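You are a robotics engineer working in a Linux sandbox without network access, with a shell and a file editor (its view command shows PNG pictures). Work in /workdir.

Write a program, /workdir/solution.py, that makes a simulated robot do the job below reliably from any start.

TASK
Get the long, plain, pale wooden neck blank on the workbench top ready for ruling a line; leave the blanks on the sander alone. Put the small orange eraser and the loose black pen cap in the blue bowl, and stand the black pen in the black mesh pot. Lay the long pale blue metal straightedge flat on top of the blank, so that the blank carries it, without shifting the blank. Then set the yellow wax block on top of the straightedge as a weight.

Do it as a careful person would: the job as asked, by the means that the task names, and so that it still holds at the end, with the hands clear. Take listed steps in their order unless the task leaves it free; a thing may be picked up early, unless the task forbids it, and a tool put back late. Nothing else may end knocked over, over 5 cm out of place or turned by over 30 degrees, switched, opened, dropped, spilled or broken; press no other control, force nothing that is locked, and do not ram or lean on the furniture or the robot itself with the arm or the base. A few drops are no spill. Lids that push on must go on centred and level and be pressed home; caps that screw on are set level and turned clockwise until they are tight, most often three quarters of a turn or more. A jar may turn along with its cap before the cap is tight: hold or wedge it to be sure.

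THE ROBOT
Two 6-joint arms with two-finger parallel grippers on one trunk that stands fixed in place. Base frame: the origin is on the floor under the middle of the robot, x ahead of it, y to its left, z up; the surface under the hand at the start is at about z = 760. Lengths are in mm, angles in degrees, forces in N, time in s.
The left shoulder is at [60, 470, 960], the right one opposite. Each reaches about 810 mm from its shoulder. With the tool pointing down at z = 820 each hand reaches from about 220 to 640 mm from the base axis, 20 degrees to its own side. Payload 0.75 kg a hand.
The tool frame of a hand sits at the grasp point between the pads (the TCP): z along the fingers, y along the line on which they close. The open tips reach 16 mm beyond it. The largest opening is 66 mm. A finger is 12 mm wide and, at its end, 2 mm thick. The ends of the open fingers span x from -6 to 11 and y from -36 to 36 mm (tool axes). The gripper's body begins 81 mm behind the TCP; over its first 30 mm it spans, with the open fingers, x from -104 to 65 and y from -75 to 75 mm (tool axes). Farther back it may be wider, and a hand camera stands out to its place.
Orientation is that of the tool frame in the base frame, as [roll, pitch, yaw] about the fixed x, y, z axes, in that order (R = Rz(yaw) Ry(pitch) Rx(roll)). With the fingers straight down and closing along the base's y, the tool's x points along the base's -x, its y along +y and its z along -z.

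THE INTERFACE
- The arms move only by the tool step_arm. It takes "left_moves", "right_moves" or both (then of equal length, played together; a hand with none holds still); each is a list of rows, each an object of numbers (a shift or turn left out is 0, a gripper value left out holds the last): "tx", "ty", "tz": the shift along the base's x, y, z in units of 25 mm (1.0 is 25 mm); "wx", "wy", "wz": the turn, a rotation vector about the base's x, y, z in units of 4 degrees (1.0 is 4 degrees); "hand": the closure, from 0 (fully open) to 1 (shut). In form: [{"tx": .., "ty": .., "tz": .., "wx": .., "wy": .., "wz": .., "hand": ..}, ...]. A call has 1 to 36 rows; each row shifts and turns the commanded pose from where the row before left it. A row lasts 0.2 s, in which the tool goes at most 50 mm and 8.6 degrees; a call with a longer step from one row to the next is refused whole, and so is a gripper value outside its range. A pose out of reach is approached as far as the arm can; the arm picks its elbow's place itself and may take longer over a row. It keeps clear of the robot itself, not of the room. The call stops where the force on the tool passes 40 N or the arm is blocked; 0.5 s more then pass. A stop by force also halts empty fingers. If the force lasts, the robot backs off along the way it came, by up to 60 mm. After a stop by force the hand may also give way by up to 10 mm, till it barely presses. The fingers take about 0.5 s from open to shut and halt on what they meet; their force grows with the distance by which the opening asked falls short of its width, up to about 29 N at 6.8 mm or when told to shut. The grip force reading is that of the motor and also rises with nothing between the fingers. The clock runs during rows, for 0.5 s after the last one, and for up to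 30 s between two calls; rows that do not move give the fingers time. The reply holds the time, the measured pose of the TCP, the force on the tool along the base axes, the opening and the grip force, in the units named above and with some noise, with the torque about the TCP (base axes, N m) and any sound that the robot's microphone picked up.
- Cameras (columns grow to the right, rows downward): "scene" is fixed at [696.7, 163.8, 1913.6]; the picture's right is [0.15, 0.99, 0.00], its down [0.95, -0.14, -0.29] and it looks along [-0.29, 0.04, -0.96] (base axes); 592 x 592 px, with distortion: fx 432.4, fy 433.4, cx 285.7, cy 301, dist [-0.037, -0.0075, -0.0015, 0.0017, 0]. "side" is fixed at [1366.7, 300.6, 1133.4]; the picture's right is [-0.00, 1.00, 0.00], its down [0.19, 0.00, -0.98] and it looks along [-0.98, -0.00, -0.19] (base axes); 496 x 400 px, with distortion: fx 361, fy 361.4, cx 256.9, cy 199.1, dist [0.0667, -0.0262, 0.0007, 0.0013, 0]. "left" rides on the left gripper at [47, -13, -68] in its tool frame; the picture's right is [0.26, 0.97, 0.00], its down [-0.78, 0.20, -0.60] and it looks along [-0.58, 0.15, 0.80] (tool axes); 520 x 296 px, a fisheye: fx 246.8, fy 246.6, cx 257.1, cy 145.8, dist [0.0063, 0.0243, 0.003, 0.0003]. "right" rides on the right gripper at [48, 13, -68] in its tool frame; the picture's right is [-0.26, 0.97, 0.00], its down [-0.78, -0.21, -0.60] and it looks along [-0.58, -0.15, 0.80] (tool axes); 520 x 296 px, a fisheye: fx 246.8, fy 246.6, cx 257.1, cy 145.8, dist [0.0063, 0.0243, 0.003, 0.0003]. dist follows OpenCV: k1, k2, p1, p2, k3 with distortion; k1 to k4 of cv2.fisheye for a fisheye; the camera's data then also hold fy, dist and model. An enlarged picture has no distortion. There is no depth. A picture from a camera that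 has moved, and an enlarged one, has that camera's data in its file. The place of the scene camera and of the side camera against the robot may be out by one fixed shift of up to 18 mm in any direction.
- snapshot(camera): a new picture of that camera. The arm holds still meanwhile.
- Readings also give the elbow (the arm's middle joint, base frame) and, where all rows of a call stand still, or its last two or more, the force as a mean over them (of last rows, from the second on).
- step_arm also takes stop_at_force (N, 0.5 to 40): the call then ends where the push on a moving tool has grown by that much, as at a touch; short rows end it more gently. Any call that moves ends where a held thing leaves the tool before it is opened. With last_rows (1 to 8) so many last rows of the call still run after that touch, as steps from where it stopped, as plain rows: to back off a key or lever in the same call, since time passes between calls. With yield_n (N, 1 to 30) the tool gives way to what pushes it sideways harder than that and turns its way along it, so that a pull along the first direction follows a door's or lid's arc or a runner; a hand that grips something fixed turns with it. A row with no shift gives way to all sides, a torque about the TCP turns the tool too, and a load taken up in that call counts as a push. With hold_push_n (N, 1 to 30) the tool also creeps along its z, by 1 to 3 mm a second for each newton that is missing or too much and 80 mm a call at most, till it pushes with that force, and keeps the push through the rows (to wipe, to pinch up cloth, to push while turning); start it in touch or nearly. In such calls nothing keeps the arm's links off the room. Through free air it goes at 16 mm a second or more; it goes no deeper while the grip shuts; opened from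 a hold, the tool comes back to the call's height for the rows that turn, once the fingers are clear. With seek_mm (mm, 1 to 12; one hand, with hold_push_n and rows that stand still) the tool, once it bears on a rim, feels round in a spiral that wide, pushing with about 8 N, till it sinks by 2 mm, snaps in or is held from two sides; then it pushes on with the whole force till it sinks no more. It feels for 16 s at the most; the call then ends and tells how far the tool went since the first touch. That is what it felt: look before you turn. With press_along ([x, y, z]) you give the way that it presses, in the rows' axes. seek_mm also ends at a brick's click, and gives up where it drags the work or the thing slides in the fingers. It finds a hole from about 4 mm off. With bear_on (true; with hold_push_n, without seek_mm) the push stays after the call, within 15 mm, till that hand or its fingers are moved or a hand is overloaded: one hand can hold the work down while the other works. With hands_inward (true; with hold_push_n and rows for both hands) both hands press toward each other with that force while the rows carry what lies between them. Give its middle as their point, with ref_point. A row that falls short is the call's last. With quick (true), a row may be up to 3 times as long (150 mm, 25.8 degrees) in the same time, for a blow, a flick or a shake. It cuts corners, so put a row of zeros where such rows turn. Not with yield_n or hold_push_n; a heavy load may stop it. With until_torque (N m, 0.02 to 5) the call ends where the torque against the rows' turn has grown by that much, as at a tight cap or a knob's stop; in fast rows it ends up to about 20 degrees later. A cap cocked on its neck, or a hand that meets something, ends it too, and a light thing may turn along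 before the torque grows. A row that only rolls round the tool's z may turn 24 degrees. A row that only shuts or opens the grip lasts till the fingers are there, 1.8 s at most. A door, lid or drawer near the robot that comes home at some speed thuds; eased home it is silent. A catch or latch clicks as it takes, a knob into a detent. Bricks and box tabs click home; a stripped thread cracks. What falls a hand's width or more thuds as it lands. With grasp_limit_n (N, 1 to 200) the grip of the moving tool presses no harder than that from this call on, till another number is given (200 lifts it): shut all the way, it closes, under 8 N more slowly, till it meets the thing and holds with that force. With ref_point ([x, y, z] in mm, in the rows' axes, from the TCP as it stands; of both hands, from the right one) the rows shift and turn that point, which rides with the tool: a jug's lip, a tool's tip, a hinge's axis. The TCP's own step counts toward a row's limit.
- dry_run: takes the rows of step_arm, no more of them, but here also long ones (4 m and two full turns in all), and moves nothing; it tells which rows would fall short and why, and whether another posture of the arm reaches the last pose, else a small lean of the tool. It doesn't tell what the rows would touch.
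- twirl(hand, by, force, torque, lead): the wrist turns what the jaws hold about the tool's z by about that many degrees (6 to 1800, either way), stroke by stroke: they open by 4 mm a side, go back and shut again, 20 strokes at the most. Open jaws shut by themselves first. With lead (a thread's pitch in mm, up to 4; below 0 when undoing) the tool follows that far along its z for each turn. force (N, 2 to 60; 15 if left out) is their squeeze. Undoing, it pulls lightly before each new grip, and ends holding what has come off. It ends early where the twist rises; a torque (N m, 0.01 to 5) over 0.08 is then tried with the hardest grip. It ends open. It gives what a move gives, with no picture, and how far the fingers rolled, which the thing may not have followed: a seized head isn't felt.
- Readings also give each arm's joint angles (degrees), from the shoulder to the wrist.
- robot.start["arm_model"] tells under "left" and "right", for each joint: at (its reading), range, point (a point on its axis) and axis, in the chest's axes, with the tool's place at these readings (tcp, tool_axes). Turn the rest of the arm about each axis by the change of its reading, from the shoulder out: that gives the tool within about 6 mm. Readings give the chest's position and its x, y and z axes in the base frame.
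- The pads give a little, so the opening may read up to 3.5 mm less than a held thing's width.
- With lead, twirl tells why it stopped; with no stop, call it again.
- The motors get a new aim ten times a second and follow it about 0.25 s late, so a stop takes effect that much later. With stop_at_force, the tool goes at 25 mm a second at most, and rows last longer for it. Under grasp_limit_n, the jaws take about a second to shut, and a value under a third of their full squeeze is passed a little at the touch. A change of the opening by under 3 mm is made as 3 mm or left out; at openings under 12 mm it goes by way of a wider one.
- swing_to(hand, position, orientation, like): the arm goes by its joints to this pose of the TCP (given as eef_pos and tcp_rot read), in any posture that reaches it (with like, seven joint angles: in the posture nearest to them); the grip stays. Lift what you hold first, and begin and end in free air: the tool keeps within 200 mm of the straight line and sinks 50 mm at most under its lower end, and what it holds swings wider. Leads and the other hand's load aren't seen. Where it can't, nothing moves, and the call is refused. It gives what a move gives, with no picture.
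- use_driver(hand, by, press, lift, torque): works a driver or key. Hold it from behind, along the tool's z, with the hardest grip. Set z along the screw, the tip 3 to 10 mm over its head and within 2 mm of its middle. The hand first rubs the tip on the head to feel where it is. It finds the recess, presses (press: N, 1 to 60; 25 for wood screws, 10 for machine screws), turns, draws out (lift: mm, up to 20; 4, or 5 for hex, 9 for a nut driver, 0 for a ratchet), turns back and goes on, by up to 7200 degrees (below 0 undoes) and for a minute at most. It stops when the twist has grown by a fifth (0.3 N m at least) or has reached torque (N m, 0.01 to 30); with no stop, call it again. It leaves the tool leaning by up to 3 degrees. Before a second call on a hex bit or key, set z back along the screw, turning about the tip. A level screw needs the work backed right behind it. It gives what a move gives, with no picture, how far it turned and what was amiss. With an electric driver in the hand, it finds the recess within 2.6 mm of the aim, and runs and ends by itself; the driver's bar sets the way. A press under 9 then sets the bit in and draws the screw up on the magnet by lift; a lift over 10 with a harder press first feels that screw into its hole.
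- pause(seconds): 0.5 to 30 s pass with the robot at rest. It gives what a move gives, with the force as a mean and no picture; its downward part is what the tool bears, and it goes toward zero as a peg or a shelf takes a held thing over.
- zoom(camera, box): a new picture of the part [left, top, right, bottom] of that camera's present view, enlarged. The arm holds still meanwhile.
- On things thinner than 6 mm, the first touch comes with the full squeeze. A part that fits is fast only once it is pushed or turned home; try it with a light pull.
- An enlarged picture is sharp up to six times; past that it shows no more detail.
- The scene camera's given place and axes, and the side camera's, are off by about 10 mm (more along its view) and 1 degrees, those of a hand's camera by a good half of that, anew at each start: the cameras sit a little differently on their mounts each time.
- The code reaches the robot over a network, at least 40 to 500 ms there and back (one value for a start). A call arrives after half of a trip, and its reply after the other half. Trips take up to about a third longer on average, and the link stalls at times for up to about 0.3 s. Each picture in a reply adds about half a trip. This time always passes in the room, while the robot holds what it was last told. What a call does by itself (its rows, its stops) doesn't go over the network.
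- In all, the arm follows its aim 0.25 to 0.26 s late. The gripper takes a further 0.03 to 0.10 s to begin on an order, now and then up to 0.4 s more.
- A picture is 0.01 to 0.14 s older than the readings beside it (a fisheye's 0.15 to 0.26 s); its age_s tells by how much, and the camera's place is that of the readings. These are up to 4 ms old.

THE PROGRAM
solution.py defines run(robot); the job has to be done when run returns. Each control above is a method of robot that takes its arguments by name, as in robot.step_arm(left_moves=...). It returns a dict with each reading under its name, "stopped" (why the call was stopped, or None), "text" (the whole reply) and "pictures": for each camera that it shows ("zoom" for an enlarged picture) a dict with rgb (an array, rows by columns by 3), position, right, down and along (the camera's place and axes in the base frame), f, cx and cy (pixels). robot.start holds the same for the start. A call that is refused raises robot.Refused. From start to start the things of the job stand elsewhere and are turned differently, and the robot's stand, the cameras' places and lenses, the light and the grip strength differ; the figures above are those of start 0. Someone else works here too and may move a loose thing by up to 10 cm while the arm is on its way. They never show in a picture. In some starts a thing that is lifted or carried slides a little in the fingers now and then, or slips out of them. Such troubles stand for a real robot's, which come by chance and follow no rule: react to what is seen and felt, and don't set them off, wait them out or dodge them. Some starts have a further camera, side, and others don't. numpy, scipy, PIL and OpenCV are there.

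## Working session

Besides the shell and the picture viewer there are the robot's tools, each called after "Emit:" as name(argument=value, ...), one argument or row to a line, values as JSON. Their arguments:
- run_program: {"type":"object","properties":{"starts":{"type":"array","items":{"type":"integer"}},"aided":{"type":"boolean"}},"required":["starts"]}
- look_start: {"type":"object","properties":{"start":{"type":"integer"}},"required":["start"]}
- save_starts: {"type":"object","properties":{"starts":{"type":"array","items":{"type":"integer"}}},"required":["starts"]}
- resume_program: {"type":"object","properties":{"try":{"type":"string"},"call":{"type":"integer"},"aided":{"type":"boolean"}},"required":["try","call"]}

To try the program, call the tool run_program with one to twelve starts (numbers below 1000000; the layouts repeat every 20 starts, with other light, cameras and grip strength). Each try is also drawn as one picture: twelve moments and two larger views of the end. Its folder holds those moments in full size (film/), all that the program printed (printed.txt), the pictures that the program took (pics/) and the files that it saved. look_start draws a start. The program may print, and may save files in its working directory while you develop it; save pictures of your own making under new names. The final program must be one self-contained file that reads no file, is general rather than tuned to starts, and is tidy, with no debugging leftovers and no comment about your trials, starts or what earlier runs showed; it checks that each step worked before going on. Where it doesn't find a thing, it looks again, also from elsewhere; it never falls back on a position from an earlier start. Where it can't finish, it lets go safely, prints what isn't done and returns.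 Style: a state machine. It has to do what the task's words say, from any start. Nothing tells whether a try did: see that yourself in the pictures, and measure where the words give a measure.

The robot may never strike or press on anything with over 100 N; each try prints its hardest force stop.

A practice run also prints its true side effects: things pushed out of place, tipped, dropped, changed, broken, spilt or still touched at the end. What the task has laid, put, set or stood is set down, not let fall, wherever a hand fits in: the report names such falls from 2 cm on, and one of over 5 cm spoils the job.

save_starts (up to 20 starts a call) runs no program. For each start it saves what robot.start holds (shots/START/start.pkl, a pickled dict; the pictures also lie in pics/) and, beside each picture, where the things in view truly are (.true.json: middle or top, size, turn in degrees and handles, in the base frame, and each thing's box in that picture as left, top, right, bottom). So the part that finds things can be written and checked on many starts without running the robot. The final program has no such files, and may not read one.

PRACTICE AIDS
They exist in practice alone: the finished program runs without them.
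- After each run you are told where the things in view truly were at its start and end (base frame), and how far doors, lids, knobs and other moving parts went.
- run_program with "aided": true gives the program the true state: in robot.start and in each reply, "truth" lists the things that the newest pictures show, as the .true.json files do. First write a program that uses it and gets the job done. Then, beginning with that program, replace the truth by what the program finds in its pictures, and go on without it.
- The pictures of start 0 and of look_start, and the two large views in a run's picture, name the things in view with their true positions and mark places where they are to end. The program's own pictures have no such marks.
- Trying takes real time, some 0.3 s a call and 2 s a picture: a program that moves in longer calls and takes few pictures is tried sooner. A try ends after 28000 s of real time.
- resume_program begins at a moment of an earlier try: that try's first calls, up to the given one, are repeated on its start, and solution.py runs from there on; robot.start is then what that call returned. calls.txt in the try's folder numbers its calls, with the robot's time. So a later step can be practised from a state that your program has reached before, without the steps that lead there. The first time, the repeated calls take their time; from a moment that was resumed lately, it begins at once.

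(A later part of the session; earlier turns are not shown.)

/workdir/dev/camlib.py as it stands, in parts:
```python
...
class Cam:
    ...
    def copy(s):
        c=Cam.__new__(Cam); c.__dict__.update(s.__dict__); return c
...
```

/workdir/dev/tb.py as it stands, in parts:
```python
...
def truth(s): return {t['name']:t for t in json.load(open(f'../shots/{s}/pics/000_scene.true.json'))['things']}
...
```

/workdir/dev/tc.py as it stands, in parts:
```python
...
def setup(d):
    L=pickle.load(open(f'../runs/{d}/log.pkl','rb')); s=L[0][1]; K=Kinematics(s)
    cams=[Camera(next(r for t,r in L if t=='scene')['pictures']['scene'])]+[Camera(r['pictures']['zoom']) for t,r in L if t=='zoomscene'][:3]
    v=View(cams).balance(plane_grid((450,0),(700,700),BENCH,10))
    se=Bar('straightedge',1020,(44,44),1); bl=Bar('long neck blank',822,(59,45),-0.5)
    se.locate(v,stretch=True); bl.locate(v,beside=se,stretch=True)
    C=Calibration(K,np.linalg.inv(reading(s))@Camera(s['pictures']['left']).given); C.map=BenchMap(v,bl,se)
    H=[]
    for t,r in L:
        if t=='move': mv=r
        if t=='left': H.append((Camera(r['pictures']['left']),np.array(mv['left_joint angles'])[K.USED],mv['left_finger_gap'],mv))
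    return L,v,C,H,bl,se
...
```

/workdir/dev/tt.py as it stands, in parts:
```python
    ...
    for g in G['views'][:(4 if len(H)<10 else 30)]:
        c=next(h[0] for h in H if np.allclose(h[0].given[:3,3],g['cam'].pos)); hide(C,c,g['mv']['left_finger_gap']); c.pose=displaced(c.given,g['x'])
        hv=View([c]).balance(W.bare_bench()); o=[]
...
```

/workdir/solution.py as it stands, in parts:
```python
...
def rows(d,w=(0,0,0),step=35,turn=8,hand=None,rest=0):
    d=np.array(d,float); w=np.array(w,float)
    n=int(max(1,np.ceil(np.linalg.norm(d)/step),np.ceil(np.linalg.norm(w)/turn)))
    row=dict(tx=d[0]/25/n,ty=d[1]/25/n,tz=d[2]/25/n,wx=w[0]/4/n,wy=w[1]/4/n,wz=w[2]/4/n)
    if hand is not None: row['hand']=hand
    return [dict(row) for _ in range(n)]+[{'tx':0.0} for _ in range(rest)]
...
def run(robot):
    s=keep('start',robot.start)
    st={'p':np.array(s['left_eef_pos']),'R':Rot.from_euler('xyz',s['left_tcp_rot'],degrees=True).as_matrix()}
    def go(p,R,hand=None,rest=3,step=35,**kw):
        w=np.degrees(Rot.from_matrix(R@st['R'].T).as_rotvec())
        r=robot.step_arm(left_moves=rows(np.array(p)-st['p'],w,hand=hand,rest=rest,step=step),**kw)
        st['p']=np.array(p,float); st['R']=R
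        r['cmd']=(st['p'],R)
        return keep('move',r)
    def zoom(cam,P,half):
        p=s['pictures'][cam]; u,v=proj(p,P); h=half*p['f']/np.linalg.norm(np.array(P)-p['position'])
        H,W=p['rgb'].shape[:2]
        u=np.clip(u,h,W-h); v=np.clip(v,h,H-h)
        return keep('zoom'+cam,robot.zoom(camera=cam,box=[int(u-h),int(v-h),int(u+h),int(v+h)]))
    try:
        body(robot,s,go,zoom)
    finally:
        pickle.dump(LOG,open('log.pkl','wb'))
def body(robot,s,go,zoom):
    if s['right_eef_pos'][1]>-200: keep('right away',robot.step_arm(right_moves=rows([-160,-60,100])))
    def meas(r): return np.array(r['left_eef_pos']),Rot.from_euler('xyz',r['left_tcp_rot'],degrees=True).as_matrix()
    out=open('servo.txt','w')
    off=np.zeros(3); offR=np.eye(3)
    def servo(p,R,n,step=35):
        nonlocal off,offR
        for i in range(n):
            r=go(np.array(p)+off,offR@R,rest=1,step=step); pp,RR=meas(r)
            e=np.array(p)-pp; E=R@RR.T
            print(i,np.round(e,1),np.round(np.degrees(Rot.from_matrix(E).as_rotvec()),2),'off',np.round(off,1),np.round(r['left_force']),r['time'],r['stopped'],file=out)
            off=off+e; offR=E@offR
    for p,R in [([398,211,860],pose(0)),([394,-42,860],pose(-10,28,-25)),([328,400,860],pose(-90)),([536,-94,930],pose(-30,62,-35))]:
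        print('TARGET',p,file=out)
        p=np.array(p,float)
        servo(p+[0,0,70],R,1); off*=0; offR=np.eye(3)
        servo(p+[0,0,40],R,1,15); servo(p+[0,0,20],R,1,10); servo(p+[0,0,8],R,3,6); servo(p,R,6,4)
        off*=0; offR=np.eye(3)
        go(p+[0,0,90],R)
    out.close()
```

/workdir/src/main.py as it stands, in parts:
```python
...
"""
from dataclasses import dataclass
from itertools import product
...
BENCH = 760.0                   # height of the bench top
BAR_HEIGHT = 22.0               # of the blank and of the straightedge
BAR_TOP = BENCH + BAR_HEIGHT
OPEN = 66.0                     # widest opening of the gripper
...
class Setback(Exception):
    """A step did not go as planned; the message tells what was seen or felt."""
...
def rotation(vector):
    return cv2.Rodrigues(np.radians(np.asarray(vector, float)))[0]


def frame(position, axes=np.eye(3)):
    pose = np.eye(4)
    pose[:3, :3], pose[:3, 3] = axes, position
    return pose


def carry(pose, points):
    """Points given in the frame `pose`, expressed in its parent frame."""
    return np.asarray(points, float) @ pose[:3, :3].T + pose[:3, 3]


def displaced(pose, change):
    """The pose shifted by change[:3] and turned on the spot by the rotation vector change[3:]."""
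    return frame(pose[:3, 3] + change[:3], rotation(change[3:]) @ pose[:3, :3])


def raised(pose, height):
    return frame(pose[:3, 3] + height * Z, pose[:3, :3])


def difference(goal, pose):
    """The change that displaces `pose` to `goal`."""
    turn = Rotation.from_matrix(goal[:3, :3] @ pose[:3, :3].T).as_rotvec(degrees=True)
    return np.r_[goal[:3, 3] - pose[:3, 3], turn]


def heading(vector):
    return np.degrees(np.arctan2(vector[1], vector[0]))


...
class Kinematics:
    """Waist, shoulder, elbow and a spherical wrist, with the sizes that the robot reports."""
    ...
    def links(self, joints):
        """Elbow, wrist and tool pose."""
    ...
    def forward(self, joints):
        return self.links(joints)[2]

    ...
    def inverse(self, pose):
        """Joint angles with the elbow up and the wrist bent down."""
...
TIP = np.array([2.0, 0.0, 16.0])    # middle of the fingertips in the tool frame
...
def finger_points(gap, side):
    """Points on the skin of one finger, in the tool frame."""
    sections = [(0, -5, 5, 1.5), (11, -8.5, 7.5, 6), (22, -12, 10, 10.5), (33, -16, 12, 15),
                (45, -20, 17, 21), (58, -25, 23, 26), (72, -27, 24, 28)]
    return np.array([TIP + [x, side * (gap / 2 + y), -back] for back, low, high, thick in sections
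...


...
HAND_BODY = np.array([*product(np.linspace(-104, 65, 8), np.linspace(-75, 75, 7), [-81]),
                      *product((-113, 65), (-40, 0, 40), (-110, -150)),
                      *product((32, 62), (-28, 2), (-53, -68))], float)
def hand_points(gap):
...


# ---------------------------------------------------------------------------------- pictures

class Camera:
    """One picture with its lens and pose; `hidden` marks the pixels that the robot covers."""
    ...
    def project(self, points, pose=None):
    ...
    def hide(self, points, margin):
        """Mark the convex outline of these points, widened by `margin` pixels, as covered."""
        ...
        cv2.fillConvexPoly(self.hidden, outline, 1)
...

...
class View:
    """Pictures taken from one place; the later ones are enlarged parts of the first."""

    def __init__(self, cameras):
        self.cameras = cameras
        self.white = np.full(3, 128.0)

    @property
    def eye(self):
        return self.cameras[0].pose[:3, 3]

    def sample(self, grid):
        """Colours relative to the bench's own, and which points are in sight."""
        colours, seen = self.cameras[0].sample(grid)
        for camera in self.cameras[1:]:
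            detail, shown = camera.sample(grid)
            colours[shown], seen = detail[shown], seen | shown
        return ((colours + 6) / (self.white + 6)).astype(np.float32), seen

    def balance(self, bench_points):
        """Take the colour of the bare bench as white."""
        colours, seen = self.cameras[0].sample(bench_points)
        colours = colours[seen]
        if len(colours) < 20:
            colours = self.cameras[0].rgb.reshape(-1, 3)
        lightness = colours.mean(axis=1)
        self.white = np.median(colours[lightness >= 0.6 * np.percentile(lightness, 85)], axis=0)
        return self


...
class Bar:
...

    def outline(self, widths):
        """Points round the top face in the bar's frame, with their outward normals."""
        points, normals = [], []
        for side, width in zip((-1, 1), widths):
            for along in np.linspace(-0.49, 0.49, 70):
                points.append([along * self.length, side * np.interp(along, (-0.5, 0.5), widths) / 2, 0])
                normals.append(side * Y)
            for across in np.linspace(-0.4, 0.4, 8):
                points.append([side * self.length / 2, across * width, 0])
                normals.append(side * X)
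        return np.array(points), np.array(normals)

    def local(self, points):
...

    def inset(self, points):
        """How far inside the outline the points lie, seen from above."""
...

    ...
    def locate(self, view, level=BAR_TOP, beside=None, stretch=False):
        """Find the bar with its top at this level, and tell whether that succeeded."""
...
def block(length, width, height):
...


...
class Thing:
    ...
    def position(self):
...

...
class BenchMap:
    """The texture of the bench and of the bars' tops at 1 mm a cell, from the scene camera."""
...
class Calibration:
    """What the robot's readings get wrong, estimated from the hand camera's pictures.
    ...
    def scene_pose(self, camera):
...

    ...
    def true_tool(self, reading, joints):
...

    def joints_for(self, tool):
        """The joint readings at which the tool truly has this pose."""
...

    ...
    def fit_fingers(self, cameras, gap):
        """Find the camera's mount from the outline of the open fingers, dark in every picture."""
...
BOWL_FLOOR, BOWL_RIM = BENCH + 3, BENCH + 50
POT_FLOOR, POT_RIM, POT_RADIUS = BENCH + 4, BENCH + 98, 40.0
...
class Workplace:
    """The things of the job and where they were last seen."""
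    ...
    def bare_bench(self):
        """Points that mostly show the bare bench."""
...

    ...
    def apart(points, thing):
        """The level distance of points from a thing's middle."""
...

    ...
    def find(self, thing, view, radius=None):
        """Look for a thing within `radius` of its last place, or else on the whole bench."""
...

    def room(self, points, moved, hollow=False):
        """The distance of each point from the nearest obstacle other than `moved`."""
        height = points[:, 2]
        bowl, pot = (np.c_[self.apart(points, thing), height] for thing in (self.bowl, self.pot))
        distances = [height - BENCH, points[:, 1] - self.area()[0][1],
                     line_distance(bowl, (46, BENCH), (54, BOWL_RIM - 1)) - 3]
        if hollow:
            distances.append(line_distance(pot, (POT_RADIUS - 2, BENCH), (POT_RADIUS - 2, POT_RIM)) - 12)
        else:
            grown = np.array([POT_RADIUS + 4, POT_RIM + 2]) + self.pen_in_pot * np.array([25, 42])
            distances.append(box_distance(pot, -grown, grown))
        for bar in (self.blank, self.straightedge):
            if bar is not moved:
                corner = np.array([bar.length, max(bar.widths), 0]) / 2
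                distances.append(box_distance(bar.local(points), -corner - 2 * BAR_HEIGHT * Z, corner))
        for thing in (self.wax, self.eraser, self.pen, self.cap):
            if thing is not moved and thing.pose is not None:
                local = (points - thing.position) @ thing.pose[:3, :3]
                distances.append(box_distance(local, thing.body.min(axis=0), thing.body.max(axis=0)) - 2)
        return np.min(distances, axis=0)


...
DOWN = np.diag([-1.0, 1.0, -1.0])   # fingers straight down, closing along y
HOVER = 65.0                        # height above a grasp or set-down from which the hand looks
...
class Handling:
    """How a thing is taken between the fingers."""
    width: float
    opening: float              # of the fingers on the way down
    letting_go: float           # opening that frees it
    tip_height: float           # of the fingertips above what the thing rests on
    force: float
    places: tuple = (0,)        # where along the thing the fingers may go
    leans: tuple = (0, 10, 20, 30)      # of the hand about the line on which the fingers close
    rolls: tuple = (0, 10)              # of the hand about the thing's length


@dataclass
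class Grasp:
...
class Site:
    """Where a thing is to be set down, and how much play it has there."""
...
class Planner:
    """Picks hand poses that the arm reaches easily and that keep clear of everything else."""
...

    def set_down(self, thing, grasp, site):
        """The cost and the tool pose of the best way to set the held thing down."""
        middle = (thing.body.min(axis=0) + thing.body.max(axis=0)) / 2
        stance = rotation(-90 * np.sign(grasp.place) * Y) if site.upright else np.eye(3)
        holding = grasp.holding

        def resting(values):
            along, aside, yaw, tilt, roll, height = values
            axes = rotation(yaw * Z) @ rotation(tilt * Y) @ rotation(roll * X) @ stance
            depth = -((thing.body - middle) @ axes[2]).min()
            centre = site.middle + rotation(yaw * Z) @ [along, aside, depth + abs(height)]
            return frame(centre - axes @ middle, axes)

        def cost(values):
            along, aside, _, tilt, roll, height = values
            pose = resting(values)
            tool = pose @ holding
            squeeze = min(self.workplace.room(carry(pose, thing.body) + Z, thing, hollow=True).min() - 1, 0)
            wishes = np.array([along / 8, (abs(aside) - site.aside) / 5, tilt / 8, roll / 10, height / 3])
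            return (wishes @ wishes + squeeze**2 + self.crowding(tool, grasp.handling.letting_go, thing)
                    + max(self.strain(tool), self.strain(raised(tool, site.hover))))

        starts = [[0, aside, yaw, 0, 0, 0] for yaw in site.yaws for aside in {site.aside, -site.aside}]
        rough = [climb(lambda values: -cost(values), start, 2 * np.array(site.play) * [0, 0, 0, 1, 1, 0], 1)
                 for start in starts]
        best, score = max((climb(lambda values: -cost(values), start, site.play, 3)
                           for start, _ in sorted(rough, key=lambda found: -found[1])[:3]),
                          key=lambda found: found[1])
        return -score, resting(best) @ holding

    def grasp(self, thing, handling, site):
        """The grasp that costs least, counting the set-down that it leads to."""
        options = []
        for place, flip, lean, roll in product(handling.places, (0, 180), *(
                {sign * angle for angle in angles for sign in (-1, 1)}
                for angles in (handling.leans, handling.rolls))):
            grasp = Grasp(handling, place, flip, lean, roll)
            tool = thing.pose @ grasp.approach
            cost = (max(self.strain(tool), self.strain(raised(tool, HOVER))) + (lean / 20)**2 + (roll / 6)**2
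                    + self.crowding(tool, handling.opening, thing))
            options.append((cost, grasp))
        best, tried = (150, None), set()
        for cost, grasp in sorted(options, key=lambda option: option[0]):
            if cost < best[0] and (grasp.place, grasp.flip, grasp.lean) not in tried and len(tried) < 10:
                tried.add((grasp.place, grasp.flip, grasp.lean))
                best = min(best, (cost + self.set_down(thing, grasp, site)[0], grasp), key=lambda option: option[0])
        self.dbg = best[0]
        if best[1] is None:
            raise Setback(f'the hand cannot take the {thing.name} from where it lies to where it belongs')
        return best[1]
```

```bash
cd /workdir/src; python3 - <<'E'
s=open('p2_bars.py').read()
s=s.replace('''    def outline(self, widths):''','''    @property
    def body(self):
        return block(self.length, max(self.widths), -BAR_HEIGHT)

    def outline(self, widths):''')
open('p2_bars.py','w').write(s)
s=open('p5_world.py').read()
a=s.index("        for bar in (self.blank, self.straightedge):\n            if bar is not moved"); b=s.index("            if thing is not moved")
s=s[:a]+"        for thing in (self.blank, self.straightedge, self.wax, self.eraser, self.pen, self.cap):\n"+s[b:]
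s=s.replace("local = (points - thing.position) @ thing.pose[:3, :3]","local = carry(np.linalg.inv(thing.pose), points)").replace("thing.body.max(axis=0)) - 2)","thing.body.max(axis=0)))")
s=s.replace('''    def room(self''','''    def find_bars(self, view, stretch=False):
        """Find the straightedge, on the blank or beside it, and the blank unless it is covered."""
        if not self.straightedge.locate(view, stretch=stretch):
            return False
        if self.blank.pose is not None:
            on_top = BAR_TOP + BAR_HEIGHT
            sight = self.straightedge.pose[:3, 3] - view.eye
            if self.blank.inset(view.eye + sight * (on_top - view.eye[2]) / sight[2]) > 0:
                return self.straightedge.locate(view, on_top)
        return self.blank.locate(view, beside=self.straightedge, stretch=stretch)

    def room(self''')
open('p5_world.py','w').write(s)
s=open('p6_plan.py').read()
s=s.replace('''    def set_down(self, thing, grasp, site):''','''    def set_down(self, thing, grasp, holding, site):''').replace("        holding = grasp.holding\n","").replace("self.set_down(thing, grasp, site)[0]","self.set_down(thing, grasp, grasp.holding, site)[0]")
s=s.replace("    rolls: tuple = (0, 10)              # of the hand about the thing's length\n","    rolls: tuple = (0, 10)              # of the hand about the thing's length\n    lift: float = HOVER\n    pace: float = 20.0                  # mm a row while it is carried\n")
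s=s.rstrip('\n')+'''

    def arc(self, start, goal, count):
        """Poses from start to goal, as the joints swing evenly and the height changes evenly."""
        first, last = self.kinematics.inverse(start), self.kinematics.inverse(goal)
        poses = []
        for share in np.linspace(0, 1, count):
            poses.append(self.kinematics.forward(first + share * (last - first)))
            poses[-1][2, 3] = start[2, 3] + share * (goal[2, 3] - start[2, 3])
        return poses

    def way(self, start, goal, gap, load, moved):
        """The lowest clear way from start to goal; `load` are points of the held thing."""
        points = np.vstack([hand_points(gap), load])
        margin = 14 if len(load) else 22
        for height in np.arange(min(start[2, 3], goal[2, 3]), 1060, 6):
            ends = [raised(pose, max(height - pose[2, 3], 0)) for pose in (start, goal)]
            poses = self.arc(*ends, 40)
            if self.workplace.room(np.vstack([carry(pose, points) for pose in poses]), moved).min() > margin:
                break
        return poses


'''
open('p6_plan.py','w').write(s)
E
cat > p7_arm.py <<'E'
# ---------------------------------------------------------------------------------- moving and looking

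def rows_between(poses, pace):
    """Rows for step_arm along these poses, easing in and out, `pace` mm a row at the most."""
    steps = np.array([difference(after, before) for before, after in zip(poses, poses[1:])])
    effort = np.maximum(np.linalg.norm(steps[:, :3], axis=1) / pace,
                        np.linalg.norm(steps[:, 3:], axis=1) / min(pace / 3.5, 7)) + 1e-6
    marks = np.r_[0, np.cumsum(effort)]
    count = int(marks[-1]) + 3
    speeds = np.minimum(np.minimum(np.arange(1, count + 1), np.arange(count, 0, -1)) / 3, 1)
    stations = [poses[0]]
    for mark in np.cumsum(speeds) / speeds.sum() * marks[-1]:
        leg = min(np.searchsorted(marks, mark), len(steps)) - 1
        stations.append(displaced(poses[leg], steps[leg] * (mark - marks[leg]) / effort[leg]))
    return [dict(zip(('tx', 'ty', 'tz', 'wx', 'wy', 'wz'),
                     (difference(after, before) / np.repeat([25, 4], 3)).tolist()))
            for before, after in zip(stations, stations[1:])]


class Arm:
    """The left arm, moved in true poses: each move starts from what the joints read."""

    def __init__(self, robot):
        self.robot = robot
        self.kinematics = Kinematics(robot.start)
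        self.read(robot.start)
        mount = np.linalg.inv(self.reading) @ Camera(robot.start['pictures']['left']).given
        self.calibration = Calibration(self.kinematics, mount)
        self.load = np.zeros((0, 3))    # points of the held thing, in the tool frame
        self.pace = 32.0

    def read(self, reply):
        self.reading = frame(reply['left_eef_pos'],
                             Rotation.from_euler('xyz', reply['left_tcp_rot'], degrees=True).as_matrix())
        self.joints = np.array(reply['left_joint angles'], float)[Kinematics.USED]
        self.gap = reply['left_finger_gap']
        self.force = np.array(reply['left_force'], float)

    @property
    def pose(self):
        return self.calibration.true_tool(self.reading, self.joints)

    @property
    def holds_something(self):
        return len(self.load) > 0 and self.gap > 3.5

    def send(self, rows, **options):
        for first in range(0, len(rows), 36):
            try:
                reply = self.robot.step_arm(left_moves=rows[first:first + 36], **options)
            except self.robot.Refused as refusal:
                raise Setback(f'a move was refused: {refusal}') from None
            self.read(reply)
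            if reply['stopped']:
                raise Setback(f'a move was stopped: {reply["stopped"]}')
            if len(self.load) and not self.holds_something:
                raise Setback('the fingers have shut on nothing')

    def follow(self, poses, pace=None):
        """Go from where the tool is through these poses."""
        readings = [self.kinematics.forward(self.calibration.joints_for(pose)) for pose in (self.pose, *poses)]
        self.send(rows_between(readings, pace or self.pace) + [{'tx': 0.0}])

    def settle(self, goal, near=3.0, tries=3):
        """Move to a pose, and again while the soft joints leave the tool more than `near` mm off."""
        for _ in range(tries):
            error = difference(goal, self.pose)
            if np.linalg.norm(error[:3]) < near and np.linalg.norm(error[3:]) < near / 3:
                return
            self.follow([goal])

    def lower(self, goal, slack):
        """Come down by halves, keeping over the goal. The tool may meet something `slack` mm early."""
        push, moving = 0.0, False
        for _ in range(14):
            error = difference(goal, self.pose)
            height = -error[2]
            if height < 0.7 or (height < slack and push > 4):
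                return
            if push > (14 if moving else 35):
                raise Setback(f'the hand met something {height:.0f} mm above where it was going')
            drop = height if height < 5 else height / 2 + 1
            if np.linalg.norm(error[:2]) > 3 + height / 4:
                drop = min(drop, 2.0)
            self.follow([raised(goal, height - drop)], pace=min(self.pace, 4 + drop / 3))
            gained = height - (self.pose[2, 3] - goal[2, 3])
            moving |= gained > 4
            push = 0.0 if gained > 0.6 * drop else push + drop - gained
        raise Setback('the hand does not come to rest where it should')

    def open(self, gap):
        self.load, self.pace = np.zeros((0, 3)), 32.0
        self.send([{'hand': 1 - gap / OPEN}, {'tx': 0.0}])

    def shut(self, force):
        self.send([{'hand': 1.0}] + [{'tx': 0.0}] * 4, grasp_limit_n=force)

    def wait(self):
        self.read(self.robot.pause(seconds=0.6))

    def hand_camera(self):
        self.wait()
        return Camera(self.robot.snapshot(camera='left')['pictures']['left'])

    def match(self, camera, joints):
        """Mask the fingers and their load in a hand picture and give it its true pose."""
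        camera.pose = self.calibration.mount(self.calibration.values)
        for side in (-1, 1):
            camera.hide(finger_points(self.gap, side), 4)
        if len(self.load):
            camera.hide(self.load, 10)
        return self.calibration.place(camera, joints)

    def scene_cameras(self, spots):
        """The scene camera's whole picture and an enlargement round each spot, with the arm masked."""
        whole = Camera(self.robot.snapshot(camera='scene')['pictures']['scene'])
        cameras = [whole] + [self.enlarge(whole, spot) for spot in spots]
        elbow, wrist, _ = self.kinematics.links(self.joints)
        ball = 45 * np.vstack([np.eye(3), -np.eye(3)])
        parts = [carry(self.pose, points) for points in
                 (finger_points(self.gap, -1), finger_points(self.gap, 1), HAND_BODY)]
        parts += [np.vstack([one + ball, other + ball]) for one, other in
                  ((self.kinematics.shoulder, elbow), (elbow, wrist), (wrist, carry(self.pose, -120 * Z)))]
        for camera in cameras:
            camera.pose = self.calibration.scene_pose(camera)
            for points in parts:
                camera.hide(points, int(camera.focal[0] / 200))
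        return cameras

    def enlarge(self, whole, spot):
        half = 260 * whole.focal[0] / np.linalg.norm(spot - whole.pose[:3, 3])
        middle = np.clip(whole.project(spot), half, np.array(whole.rgb.shape[1::-1]) - half)
        box = np.r_[middle - half, middle + half].astype(int).tolist()
        return Camera(self.robot.zoom(camera='scene', box=box)['pictures']['zoom'])


E
cat > p8_job.py <<'E'
# ---------------------------------------------------------------------------------- the steps of the job

ALL_WAYS = tuple(range(0, 360, 30))


class Step:
    """One thing and where it is to go. The defaults suit a small loose thing."""

    def __init__(self, job, task, thing, handling):
        self.job, self.place = job, job.workplace
        self.task, self.thing, self.handling = task, thing, handling
        self.setbacks = 0

    def see_thing(self):
        """With the hand above the thing: find it afresh."""
        return self.job.refind(self.thing)

    def see_site(self):
        """With the thing held above its site: find the site afresh."""
        return True

    def see_result(self):
        """With the hand raised again: find the thing where it was set down."""
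        return self.job.refind(self.thing)


class PutInBowl(Step):
    def __init__(self, job, task, thing, handling, aside):
        super().__init__(job, task, thing, handling)
        self.aside = aside

    def needs(self):
        return [self.thing, self.place.bowl]

    def site(self):
        return Site(np.r_[self.place.bowl.position[:2], BOWL_FLOOR], ALL_WAYS, (5, 5, 10, 6, 6, 4), self.aside)

    def see_site(self):
        return self.job.refind(self.place.bowl)

    def done(self):
        return self.thing.pose is not None and self.place.apart(self.thing.position, self.place.bowl) < 48


class StandInPot(Step):
    def needs(self):
        return [self.thing, self.place.pot]

    def site(self):
        return Site(np.r_[self.place.pot.position[:2], POT_FLOOR], ALL_WAYS, (4, 4, 10, 6, 6, 0),
                    upright=True, hover=POT_RIM - POT_FLOOR + 22)

    def see_site(self):
        return self.job.refind(self.place.pot, by_hand=False)

    def see_result(self):
        self.job.hand_view()
        self.job.scene_view([self.place.pot.position])
        self.thing.pose, self.place.pen_in_pot = None, True
        return True

    def done(self):
        return self.place.pen_in_pot


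class LayStraightedge(Step):
    def needs(self):
        return [self.thing, self.place.blank]

    def site(self):
        blank = self.place.blank
        along = blank.local(self.thing.pose[:3, 3])[0]
        return Site(carry(blank.pose, np.clip(along, -120, 120) * X), (heading(blank.pose[:, 0]),), (0,) * 6,
                    hover=22)

    def see_thing(self):
        self.job.hand_view()
        return self.place.find_bars(self.job.scene_view([]))

    def see_site(self):
        self.job.hand_view()
        self.job.scene_view([])
        return True

    see_result = see_thing

    def done(self):
        ends = self.place.blank.pose[:3, 3] + np.outer((-0.5, 0.5), self.place.blank.pose[:3, 0]) * self.place.blank.length
        return self.thing.pose[2, 3] > BAR_TOP + 10 and np.abs(self.thing.local(ends)[:, 1]).max() < 8


class WeighDown(Step):
    def needs(self):
        return [self.thing, self.place.straightedge]

    def site(self):
        bar = self.place.straightedge
        along = bar.local(self.place.blank.pose[:3, 3])[0] / 2
        yaw = heading(bar.pose[:, 0])
        return Site(carry(bar.pose, along * X), (yaw, yaw + 180), (15, 0, 0, 0, 0, 0), hover=40)

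    def see_site(self):
        self.job.hand_view()
        return self.place.find_bars(self.job.scene_view([]))

    def done(self):
        return self.thing.pose is not None and self.place.straightedge.inset(self.thing.position) > 12


# ---------------------------------------------------------------------------------- the state machine

class State(Enum):
    CALIBRATE = auto()
    SURVEY = auto()
    CHOOSE = auto()
    APPROACH = auto()
    GRASP = auto()
    CARRY = auto()
    SET_DOWN = auto()
    CHECK = auto()
    RECOVER = auto()
    FINISH = auto()
    END = auto()


def hand_pose(position, yaw, lean=0.0, toward=0.0):
    """Fingers down and turned by `yaw`, then leant so that they point toward a compass heading."""
    return frame(position, rotation(lean * rotation(toward * Z) @ -Y) @ rotation(yaw * Z) @ DOWN)


class Job:
    PARKED = hand_pose((100, 200, 1150), -70)   # out of the scene camera's way
    RIGHT_STOWED = np.array([130, -80, 1140])
    MOST_SETBACKS = 6

    def __init__(self, robot):
        self.robot = robot
        self.arm = Arm(robot)
        self.workplace = place = Workplace()
        self.planner = Planner(self.arm.kinematics, place)
        self.steps = [
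            PutInBowl(self, 'put the eraser in the bowl', place.eraser,
                      Handling(22, 40, 30, 2.5, 12, places=(8,)), aside=11),
            PutInBowl(self, 'put the pen cap in the bowl', place.cap, Handling(12, 28, 20, 1.5, 10), aside=18),
            StandInPot(self, 'stand the pen in the pot', place.pen,
                       Handling(9, 26, 34, 1.0, 14, places=(-38, 38), leans=(10, 20, 30), rolls=(0,))),
            LayStraightedge(self, 'lay the straightedge on the blank', place.straightedge,
                            Handling(44, 60, 62, -16, 200, leans=(0,), rolls=(0,), lift=44, pace=8)),
            WeighDown(self, 'set the wax block on the straightedge', place.wax,
                      Handling(45, 66, 62, 6, 18, leans=(0, 10, 20), rolls=(0, 8)))]
        self.step = self.grasp = self.holding = self.picked_at = self.goal = None
        self.surveyed = False

    def run(self):
        handlers = {State.CALIBRATE: self.calibrate, State.SURVEY: self.survey, State.CHOOSE: self.choose,
                    State.APPROACH: self.approach, State.GRASP: self.take, State.CARRY: self.bring,
                    State.SET_DOWN: self.set_down, State.CHECK: self.check, State.RECOVER: self.recover,
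                    State.FINISH: self.finish}
        state = State.CALIBRATE
        while state is not State.END:
            try:
                self.note(state)
                state = handlers[state]()
            except Setback as setback:
                print(f'{state.name}: {setback}')
                if self.step is None or state is State.FINISH:
                    return
                self.step.setbacks += 1
                state = State.RECOVER if self.step.setbacks < self.MOST_SETBACKS else State.FINISH

    def note(self, state):
        pass

    # -- looking and travelling

    def hand_view(self):
        camera = self.arm.hand_camera()
        self.arm.match(camera, self.arm.joints)
        return View([camera]).balance(self.workplace.bare_bench())

    def scene_view(self, spots):
        return View(self.arm.scene_cameras(spots)).balance(self.workplace.bare_bench())

    def whole_bench(self):
        return self.scene_view([self.workplace.blank.pose[:3, 3] + [110, y, 0] for y in (380, 30, -300)])

    def refind(self, thing, by_hand=True):
        """Look for a thing near its last place with one camera and, failing that, with the other."""
        views = [self.hand_view, lambda: self.scene_view([thing.position])]
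        return any(self.workplace.find(thing, view(), 130) for view in (views if by_hand else views[::-1]))

    def travel(self, goal):
        """Go up as far as needed, across, and down to the goal."""
        arm = self.arm
        moved = self.step.thing if len(arm.load) else None
        poses = self.planner.way(arm.pose, goal, arm.gap, arm.load, moved)
        if poses[0][2, 3] > arm.pose[2, 3] + 3:
            arm.settle(poses[0], near=6, tries=2)
        arm.follow(poses[1:])
        arm.settle(goal, near=5, tries=2)

    def park(self):
        if self.workplace.blank.pose is None:
            self.arm.follow(self.planner.arc(self.arm.pose, self.PARKED, 20)[1:])
        else:
            self.travel(self.PARKED)

    def lookouts(self):
        """Hand poses from which its camera sees the bench in different ways."""
        middle = np.r_[self.workplace.blank.pose[:2, 3], BENCH]
        return [hand_pose(middle + offset, *turn) for offset, *turn in (
            ((20, 0, 240), 0), ((0, 70, 155), -90), ((30, 100, 155), 60),
            ((140, -30, 165), -20, 15, -20), ((40, -210, 185), -30, 25, -50))]

    # -- the states

    def calibrate(self):
        arm, place, calibration = self.arm, self.workplace, self.arm.calibration
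        right = frame(self.robot.start['right_eef_pos'])
        if right[1, 3] > -200:
            self.robot.step_arm(right_moves=rows_between([right, frame(self.RIGHT_STOWED)], 30))
        self.park()
        if not place.find_bars(self.scene_view([]), stretch=True):
            raise Setback('the blank and the straightedge are not in sight')
        view = self.whole_bench()
        calibration.map = BenchMap(view, place.blank, place.straightedge)
        pictures = []
        for pose in self.lookouts():
            self.travel(pose)
            pictures.append((arm.hand_camera(), arm.joints))
        if not calibration.fit_fingers([camera for camera, _ in pictures], arm.gap):
            raise Setback('the hand camera does not show the fingers clearly')
        if sum(arm.match(*picture) for picture in pictures) < 3:
            raise Setback('the hand camera does not recognise the bench')
        for camera in view.cameras:
            camera.pose = calibration.scene_pose(camera)
        self.take_stock(view)
        return State.CHOOSE

    def take_stock(self, view):
        place = self.workplace
        if not place.find_bars(view):
            raise Setback('the blank and the straightedge are not in sight')
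        for thing in place.things:
            if not place.find(thing, view):
                thing.pose = None
        place.pen_in_pot &= place.pen.pose is None

    def survey(self):
        self.park()
        self.take_stock(self.whole_bench())
        self.surveyed = True
        return State.CHOOSE

    def choose(self):
        self.step = next((step for step in self.steps if not step.done()), None)
        if self.step is None:
            return State.FINISH if self.surveyed else State.SURVEY
        self.surveyed = False
        for thing in self.step.needs():
            if thing.pose is None:
                self.search(thing)
        return State.APPROACH

    def search(self, thing):
        for pose in self.lookouts():
            self.travel(pose)
            if self.workplace.find(thing, self.hand_view()):
                return
        raise Setback(f'the {thing.name} is nowhere to be seen')

    def approach(self):
        step, thing = self.step, self.step.thing
        for _ in range(4):
            self.grasp = self.planner.grasp(thing, step.handling, step.site())
            aim = thing.pose @ self.grasp.approach
            self.travel(raised(aim, HOVER))
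            self.arm.open(step.handling.opening)
            if not step.see_thing():
                raise Setback(f'the {thing.name} is no longer where it was')
            change = difference(thing.pose @ self.grasp.approach, aim)
            if np.linalg.norm(change[:3]) < 12 and np.linalg.norm(change[3:]) < 12:
                return State.GRASP
        raise Setback(f'the {thing.name} is somewhere else at each look')

    def take(self):
        arm, thing, handling = self.arm, self.step.thing, self.step.handling
        self.picked_at = thing.pose @ self.grasp.approach
        arm.lower(self.picked_at, slack=3)
        arm.shut(handling.force)
        if not 0.6 * handling.width - 1.5 < arm.gap < handling.width + 5:
            raise Setback(f'the fingers shut to {arm.gap:.0f} mm, which is not the width of the {thing.name}')
        self.holding = self.grasp.holding
        arm.load, arm.pace = carry(np.linalg.inv(self.holding), thing.body), handling.pace
        arm.settle(raised(self.picked_at, handling.lift), near=5, tries=3)
        return State.CARRY

    def bring(self):
        step = self.step
        for _ in range(4):
            site = step.site()
            _, self.goal = self.planner.set_down(step.thing, self.grasp, self.holding, site)
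            self.travel(raised(self.goal, site.hover))
            if not step.see_site():
                raise Setback(f'the place for the {step.thing.name} is no longer where it was')
            shift = step.site().middle - site.middle
            if np.linalg.norm(shift) < 12:
                self.goal = frame(shift) @ self.goal
                return State.SET_DOWN
        raise Setback(f'the place for the {step.thing.name} is somewhere else at each look')

    def set_down(self):
        arm, step = self.arm, self.step
        arm.lower(raised(self.goal, -1), slack=10)
        step.thing.pose = self.goal @ np.linalg.inv(self.holding)
        arm.open(step.handling.letting_go)
        arm.settle(raised(self.goal, HOVER), near=8, tries=2)
        return State.CHECK

    def check(self):
        self.arm.open(OPEN)
        if not (self.step.see_result() and self.step.done()):
            raise Setback(f'the {self.step.thing.name} is not seen where it was set down')
        return State.CHOOSE

    def recover(self):
        arm = self.arm
        if arm.holds_something:
            self.travel(raised(self.picked_at, self.step.handling.lift))
            view = self.whole_bench()
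            for thing in (self.workplace.bowl, self.workplace.pot):
                self.workplace.find(thing, view)
            return State.CARRY
        arm.open(self.step.handling.opening)
        arm.settle(raised(arm.pose, HOVER), near=8, tries=2)
        return State.SURVEY

    def finish(self):
        if self.arm.holds_something:
            self.travel(raised(self.picked_at, self.step.handling.lift))
            self.arm.lower(self.picked_at, slack=10)
            self.arm.open(self.step.handling.letting_go)
            self.arm.settle(raised(self.picked_at, HOVER), near=8, tries=2)
        undone = [step.task for step in self.steps if not step.done()]
        print('Not done: ' + '; '.join(undone) if undone else 'All steps are done.')
        return State.END


def run(robot):
    Job(robot).run()
E
sed -i 's/^from dataclasses import dataclass/from dataclasses import dataclass\nfrom enum import Enum, auto/' p1_base.py
cat > ../dev/tail.py <<'E'


# ---- development logging
import pickle, traceback, time
class _Proxy:
    def __init__(s, robot):
        s.r=robot; s.start=robot.start; s.Refused=robot.Refused; s.log=[('start',{},robot.start,None)]; s.job=None; s.out=open('trace.txt','w'); s.truth={}; s.n=0; s.t=0
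    def say(s,*a): print(*a,file=s.out); s.out.flush()
    def __getattr__(s,name):
        def call(**kw):
            r=getattr(s.r,name)(**kw); s.n+=1
            for t in r.get('truth') or []: s.truth[t['name']]=t
            j=s.job; C=j.arm.calibration
            s.log.append((name,kw,r,dict(values=C.values.copy(),local=C.local.copy(),load=j.arm.load.copy(),holding=j.holding,poses={t.name:t.pose for t in j.workplace.things+[j.workplace.blank,j.workplace.straightedge]})))
            if 'left_eef_pos' in r and name=='step_arm':
                s.t=r['time']; rows=kw.get('left_moves',[]); d=np.array([[q.get(k,0) for k in('tx','ty','tz')] for q in rows]).reshape(-1,3).sum(0)*25
                T=C.true_tool(frame(r['left_eef_pos'],Rotation.from_euler('xyz',r['left_tcp_rot'],degrees=True).as_matrix()),np.array(r['left_joint angles'])[Kinematics.USED])
                s.say(f'  {s.n} t{s.t:.0f} {len(rows)}r d',np.round(d,1),'tip',np.round(carry(T,TIP),1),'F',np.round(r['left_force']),'gap',r['left_finger_gap'],r['stopped'] or '')
            return r
        return call
_N={'eraser':'eraser','pen cap':'pen cap','pen':'ballpoint pen','wax block':'wax block','bowl':'parts bowl','pot':'pen pot','straightedge':'straightedge','neck blank':'long neck blank'}
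def run(robot):
    np.set_printoptions(precision=2,suppress=True,linewidth=200)
    P=_Proxy(robot)
    def tr(name):
        t=P.truth.get(_N[name]); return f"true {t['centre']} yaw {t['yaw']} tilt {t['tilt']}" if t else ''
    def wrap(cls,name,show):
        f=getattr(cls,name); f=getattr(f,'orig',f)
        def g(self,*a,**k):
            r=f(self,*a,**k); P.say(show(self,r,*a,**k)); return r
        g.orig=f; setattr(cls,name,g)
    pz=lambda t: f'{np.round(t.pose[:3,3],1)} yaw {heading(t.pose[:,0]):.2f}' if t.pose is not None else 'none'
    wrap(Workplace,'find',lambda s,r,t,v,rad=None:f" find {t.name} {'hand' if v.cameras[0].fisheye else 'scene'} {r} q{np.round(sorted([f[0] for f in s.dbg],reverse=True)[:4],2)} {pz(t)} {tr(t.name)}")
    wrap(Bar,'locate',lambda s,r,*a,**k:f" bar {s.name} {r} q{s.quality:.2f} {pz(s)} {tr(s.name)}")
    wrap(Calibration,'place',lambda s,r,*a:f" place {r} {int(s.dbg[0])}/{s.dbg[1]} own {np.round(s.dbg2[-1],2) if r else ''}")
    wrap(Planner,'grasp',lambda s,r,*a:f" grasp {r.place,r.flip,r.lean,r.roll} cost {s.dbg:.0f}")
    wrap(Arm,'lower',lambda s,r,goal,**k:f" lowered err {np.round(difference(s.pose,goal),2)}")
    job=Job.__new__(Job); P.job=job; job.__init__(P)
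    job.note=lambda st:P.say(f'{st.name} {job.step.thing.name if job.step else ""} call {P.n} t{P.t:.0f}')
    try: job.run()
    finally:
        P.say('calib',job.arm.calibration.values); pickle.dump(P.log,open('log.pkl','wb'))
E
cat > ../dev/build.sh <<'E'
#!/bin/bash
cd /workdir/src; cat p[0-9]*.py > main.py; cat main.py ../dev/tail.py > ../solution.py
E
../dev/build.sh; python3 -c "import main"
```

```text
(no output)
```

Emit:
run_program(
  starts=[0],
  aided=true,
)

```text
start 0: the program ran to its end; ended at 205 s after 118 calls; force stops 0; side effects: none; picture: runs/008_start0/film.png
truly, at the start (base frame, mm): eraser middle [398.0, 211.0, 788.0], turned 0.0 degrees; parts bowl middle [583.0, 211.0, 785.0], turned -76.0 degrees; pen cap middle [394.0, -42.0, 787.0], turned -87.0 degrees; ballpoint pen middle [388.0, 80.0, 786.0], turned 1.0 degrees; pen pot middle [536.0, -94.0, 809.0], turned 142.0 degrees; straightedge middle [328.0, 400.0, 771.0], turned -90.0 degrees; long neck blank middle [400.0, 330.0, 771.0], turned -90.0 degrees; wax block middle [612.0, 339.0, 771.0], turned -106.0 degrees; idler roller middle [267.0, -273.0, 995.0], slid to 0.0 (shut 0.0, open 6.0); belt tension lever middle [497.0, -213.0, 997.0], turned to 0.0 degrees (shut 0.0, open 60.0); sander cord middle [333.0, -149.0, 754.0]; shaped neck middle [491.0, -289.0, 1085.0], turned -4.0 degrees; motor pulley middle [496.0, -209.0, 853.0], turned to -0.0 degrees (shut 0.0, open 360.0); rough neck blank middle [491.0, -292.0, 1045.0], turned -4.0 degrees; tracking knob middle [281.0, -357.0, 995.0], turned to -0.0 degrees (shut -270.0, open 270.0); sander switch middle [350.0, -291.0, 796.0], turned to -0.0 degrees (shut 0.0, open 50.0)
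truly, at the end (base frame, mm): eraser middle [398.0, 211.0, 788.0], turned 0.0 degrees; parts bowl middle [583.0, 211.0, 785.0], turned -76.0 degrees; pen cap middle [394.0, -42.0, 787.0], turned -87.0 degrees; ballpoint pen middle [388.0, 80.0, 786.0], turned 1.0 degrees; pen pot middle [536.0, -94.0, 809.0], turned 142.0 degrees; straightedge middle [328.0, 400.0, 771.0], turned -90.0 degrees; long neck blank middle [400.0, 330.0, 771.0], turned -90.0 degrees; wax block middle [612.0, 339.0, 771.0], turned -106.0 degrees; idler roller middle [267.0, -273.0, 995.0], slid to 0.0 (shut 0.0, open 6.0); prop block middle [729.0, 218.0, 782.0], turned -51.0 degrees; tracking knob middle [281.0, -357.0, 995.0], turned to -0.0 degrees (shut -270.0, open 270.0); sander cord middle [333.0, -149.0, 754.0]; sander plug middle [300.0, -130.0, 685.0], turned -90.0 degrees; shaped neck middle [491.0, -289.0, 1085.0], turned -4.0 degrees; belt tension lever middle [497.0, -213.0, 997.0], turned to 0.0 degrees (shut 0.0, open 60.0); motor pulley middle [496.0, -209.0, 853.0], turned to -0.0 degrees (shut 0.0, open 360.0)
truly, parts that move: idler roller slides from 0 (shut) to 6 (open) mm: 0 at the start, 0 to 0 on the way, 0 at the end; belt tension lever turns from 0 (shut) to 60 (open) degrees: 0 at the start, 0 to 0 on the way, 0 at the end; motor pulley turns from 0 (shut) to 360 (open) degrees: -0 at the start, -0 to -0 on the way, -0 at the end; tracking knob turns from -270 (shut) to 270 (open) degrees: -0 at the start, -0 to -0 on the way, -0 at the end; sander switch turns from 0 (shut) to 50 (open) degrees: -0 at the start, -0 to -0 on the way, -0 at the end; bar clamp pad slides from -20 (shut) to 19 (open) mm: 0 at the start, 0 to 0 on the way, 0 at the end; bar clamp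 screw turns from -1800 (shut) to 1710 (open) degrees: 0 at the start, 0 to 0 on the way, 0 at the end; bar clamp jaw slides from -29 (shut) to 133 (open) mm: 0 at the start, 0 to 0 on the way, 0 at the end
APPROACH: the eraser is no longer where it was
APPROACH: the eraser is no longer where it was
APPROACH: the eraser is no longer where it was
APPROACH: the eraser is no longer where it was
APPROACH: the eraser is no longer where it was
APPROACH: the eraser is no longer where it was
Not done: put the eraser in the bowl; put the pen cap in the bowl; stand the pen in the pot; lay the straightedge on the blank; set the wax block on the straightedge
```

```bash
cd /workdir; head -52 runs/008_start0/trace.txt | cut -c1-170; cat > dev/pics.py <<'E'
import sys,pickle,cv2,numpy as np
L=pickle.load(open(f'/workdir/runs/{sys.argv[1]}/log.pkl','rb')); ims=[]
ids=[int(a) for a in sys.argv[2:]]
if not ids: print([(i,k.get('camera')[0]+n[0]) for i,(n,k,r,_) in enumerate(L) if n in('snapshot','zoom')]); sys.exit()
for i in ids:
    im=next(iter(L[i][2]['pictures'].values()))['rgb']; im=cv2.resize(im,None,fx=520/im.shape[1],fy=520/im.shape[1],interpolation=cv2.INTER_AREA).copy()
    ims.append(cv2.putText(im,str(i),(20,25),0,.7,(255,0,0),2))
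n=3 if len(ims)>4 or len(ims)==3 else min(2,len(ims)); rows=[]
for k in range(0,len(ims),n):
    R=ims[k:k+n]; h=max(i.shape[0] for i in R); R=np.hstack([np.pad(i,((0,h-i.shape[0]),(0,0),(0,0))) for i in R]); rows.append(np.pad(R,((0,0),(0,520*n-R.shape[1]),(0,0))))
cv2.imwrite('/workdir/view/a.png',np.vstack(rows)[...,::-1])
E
python3 dev/pics.py 008_start0 | cut -c1-300
```

```text
CALIBRATE  call 0 t0
  1 t2 0r d [0. 0. 0.] tip [ 346.8  367.3 1050.2] F [1. 1. 0.] gap 65.9 
  2 t6 14r d [-248.7 -166.9   83.7] tip [ 101.6  199.1 1129.1] F [ 2. -0. -9.] gap 65.9 
 bar straightedge True q0.80 [320.2 399.  782. ] yaw 90.59 true [328.0, 400.0, 771.0] yaw -90.0 tilt 0
 bar neck blank True q0.89 [393.8 329.5 782. ] yaw 90.64 true [400.0, 330.0, 771.0] yaw -90.0 tilt 0
  8 t12 16r d [ 311.3  132.7 -145.1] tip [407.9 333.2 989.5] F [-7.  1.  1.] gap 65.9 
  9 t13 4r d [ 4.2 -3.7 -5.5] tip [410.2 330.7 982.8] F [-14.   5.  -7.] gap 65.9 
  12 t18 16r d [-18.5  68.9 -84.1] tip [394.9 399.3 897. ] F [11. -3.  2.] gap 65.9 
  15 t25 25r d [28.7 32.   2.1] tip [421.5 428.4 902.2] F [-6. -1.  2.] gap 65.9 
  16 t26 4r d [ 0.8 -0.3 -3.2] tip [424.5 427.6 898.4] F [ 4. -0.  4.] gap 65.9 
  19 t31 15r d [ 108.4 -130.    10.8] tip [532.7 301.8 906.3] F [-15.   6.   0.] gap 65.9 
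  20 t33 4r d [ 2.9 -3.3  2.7] tip [534.9 298.2 907.4] F [-13.   6.  -1.] gap 65.9 
  23 t36 10r d [ -99.4 -179.2   21.4] tip [441.7 116.3 918.4] F [ 16. -12.  -0.] gap 65.9 
  24 t38 4r d [-5.3 -0.8 11.2] tip [435.3 114.  927.9] F [ 15. -13.  -1.] gap 65.9 
 place True 164/166 own [-0.04  0.02 -0.02 -0.   -0.    0.  ]
 place True 116/117 own [ 0.31  0.24  0.09  0.01 -0.02 -0.  ]
 place True 122/123 own [-1.69 -1.12 -0.02 -0.06  0.06  0.01]
 place True 86/86 own [-0.24  0.76 -0.66  0.03 -0.    0.01]
 place True 93/94 own [-0.04  0.01 -0.36  0.01 -0.    0.03]
 bar straightedge True q0.78 [331. 398. 782.] yaw 90.08 true [328.0, 400.0, 771.0] yaw -90.0 tilt 0
 bar neck blank True q0.91 [403.5 328.  782. ] yaw 90.13 true [400.0, 330.0, 771.0] yaw -90.0 tilt 0
 find bowl scene True q[0.97 0.95 0.66] [587.4 209.1 760. ] yaw 0.00 true [583.0, 211.0, 785.0] yaw -76.0 tilt 0
 find pot scene True q[0.84 0.76 0.75] [539.4 -97.  760. ] yaw 0.00 true [536.0, -94.0, 809.0] yaw 142.0 tilt 0
 find wax block scene True q[0.93 0.93 0.93] [615.9 337.4 760. ] yaw 74.46 true [612.0, 339.0, 771.0] yaw -106.0 tilt 0
 find eraser scene True q[0.85 0.85 0.85 0.81] [391. 209. 782.] yaw -0.20 true [398.0, 211.0, 788.0] yaw 0.0 tilt 0
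 find pen scene True q[0.87 0.83 0.41 0.4 ] [391.5  77.7 782. ] yaw 91.34 true [388.0, 80.0, 786.0] yaw 1.0 tilt 90
 find pen cap scene True q[0.65 0.65 0.31 0.31] [395.3 -45.4 782. ] yaw 179.49 true [394.0, -42.0, 787.0] yaw -87.0 tilt 91
CHOOSE  call 26 t38
APPROACH eraser call 26 t38
 grasp (8, 0, -20, 0) cost 3
  27 t55 8r d [-38.1  92.4 -76.5] tip [398.8 210.8 857.4] F [ 13. -11.  -4.] gap 65.9 
  28 t56 4r d [ 0.3 -1.6 -6.2] tip [396.8 207.7 856.7] F [ 3. -4. -2.] gap 65.9 
  29 t58 4r d [ 2.2  1.2 -5.5] tip [398.3 208.6 857. ] F [-8.  8.  2.] gap 65.9 
  30 t59 2r d [0. 0. 0.] tip [398.9 209.1 857.2] F [-8.  8.  2.] gap 39.9 
 place True 109/115 own [-0.66 -0.42 -0.4   0.01  0.01 -0.03]
 find eraser hand False q[] [391. 209. 782.] yaw -0.20 true [398.0, 211.0, 788.0] yaw 0.0 tilt 0
 find eraser scene False q[] [391. 209. 782.] yaw -0.20 true [398.0, 211.0, 788.0] yaw 0.0 tilt 0
RECOVER eraser call 34 t59
  35 t62 2r d [0. 0. 0.] tip [398.4 208.4 856.5] F [-6.  6.  3.] gap 39.9 
  36 t64 6r d [ 0.2  0.5 65. ] tip [397.4 210.8 905.8] F [ -0.   0. -11.] gap 39.9 
  37 t66 4r d [ 0.7 -2.  15.6] tip [398.3 207.9 921.2] F [ 4. -3. -6.] gap 39.9 
SURVEY eraser call 37 t66
  38 t69 15r d [-291.4   -7.2  212.6] tip [ 106.2  193.5 1142.5] F [ 1. -4. -7.] gap 39.9 
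  39 t71 4r d [-7.   8.1 -8.4] tip [  97.1  200.9 1138.5] F [  3. -14.  12.] gap 39.9 
  40 t72 4r d [ 2.1  0.9 -4.5] tip [  98.8  203.1 1134.2] F [  2. -12.  10.] gap 39.9 
 bar straightedge True q0.77 [331.5 397.5 782. ] yaw 90.08 true [328.0, 400.0, 771.0] yaw -90.0 tilt 0
 bar neck blank True q0.92 [403.8 328.5 782. ] yaw 90.13 true [400.0, 330.0, 771.0] yaw -90.0 tilt 0
 find bowl scene True q[0.97 0.95 0.67] [586.4 209.6 760. ] yaw 0.00 true [583.0, 211.0, 785.0] yaw -76.0 tilt 0
 find pot scene True q[0.85 0.84 0.77] [539.9 -94.7 760. ] yaw 0.00 true [536.0, -94.0, 809.0] yaw 142.0 tilt 0
 find wax block scene True q[0.92 0.92 0.92] [615.6 338.  760. ] yaw 74.46 true [612.0, 339.0, 771.0] yaw -106.0 tilt 0
 find eraser scene True q[0.85 0.85 0.85 0.81] [391.2 209.5 782. ] yaw -0.20 true [398.0, 211.0, 788.0] yaw 0.0 tilt 0
 find pen scene True q[0.86 0.83 0.21 0.2 ] [391.7  78.7 782. ] yaw 91.34 true [388.0, 80.0, 786.0] yaw 1.0 tilt 90
[(3, 'ss'), (4, 'ss'), (5, 'sz'), (6, 'sz'), (7, 'sz'), (11, 'ls'), (14, 'ls'), (18, 'ls'), (22, 'ls'), (26, 'ls'), (32, 'ls'), (33, 'ss'), (34, 'sz'), (41, 'ss'), (42, 'sz'), (43, 'sz'), (44, 'sz'), (50, 'ls'), (51, 'ss'), (52, 'sz'), (58, 'ss'), (59, 'sz'), (60, 'sz'), (61, 'sz'), (66, 'ls'), (67,
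```

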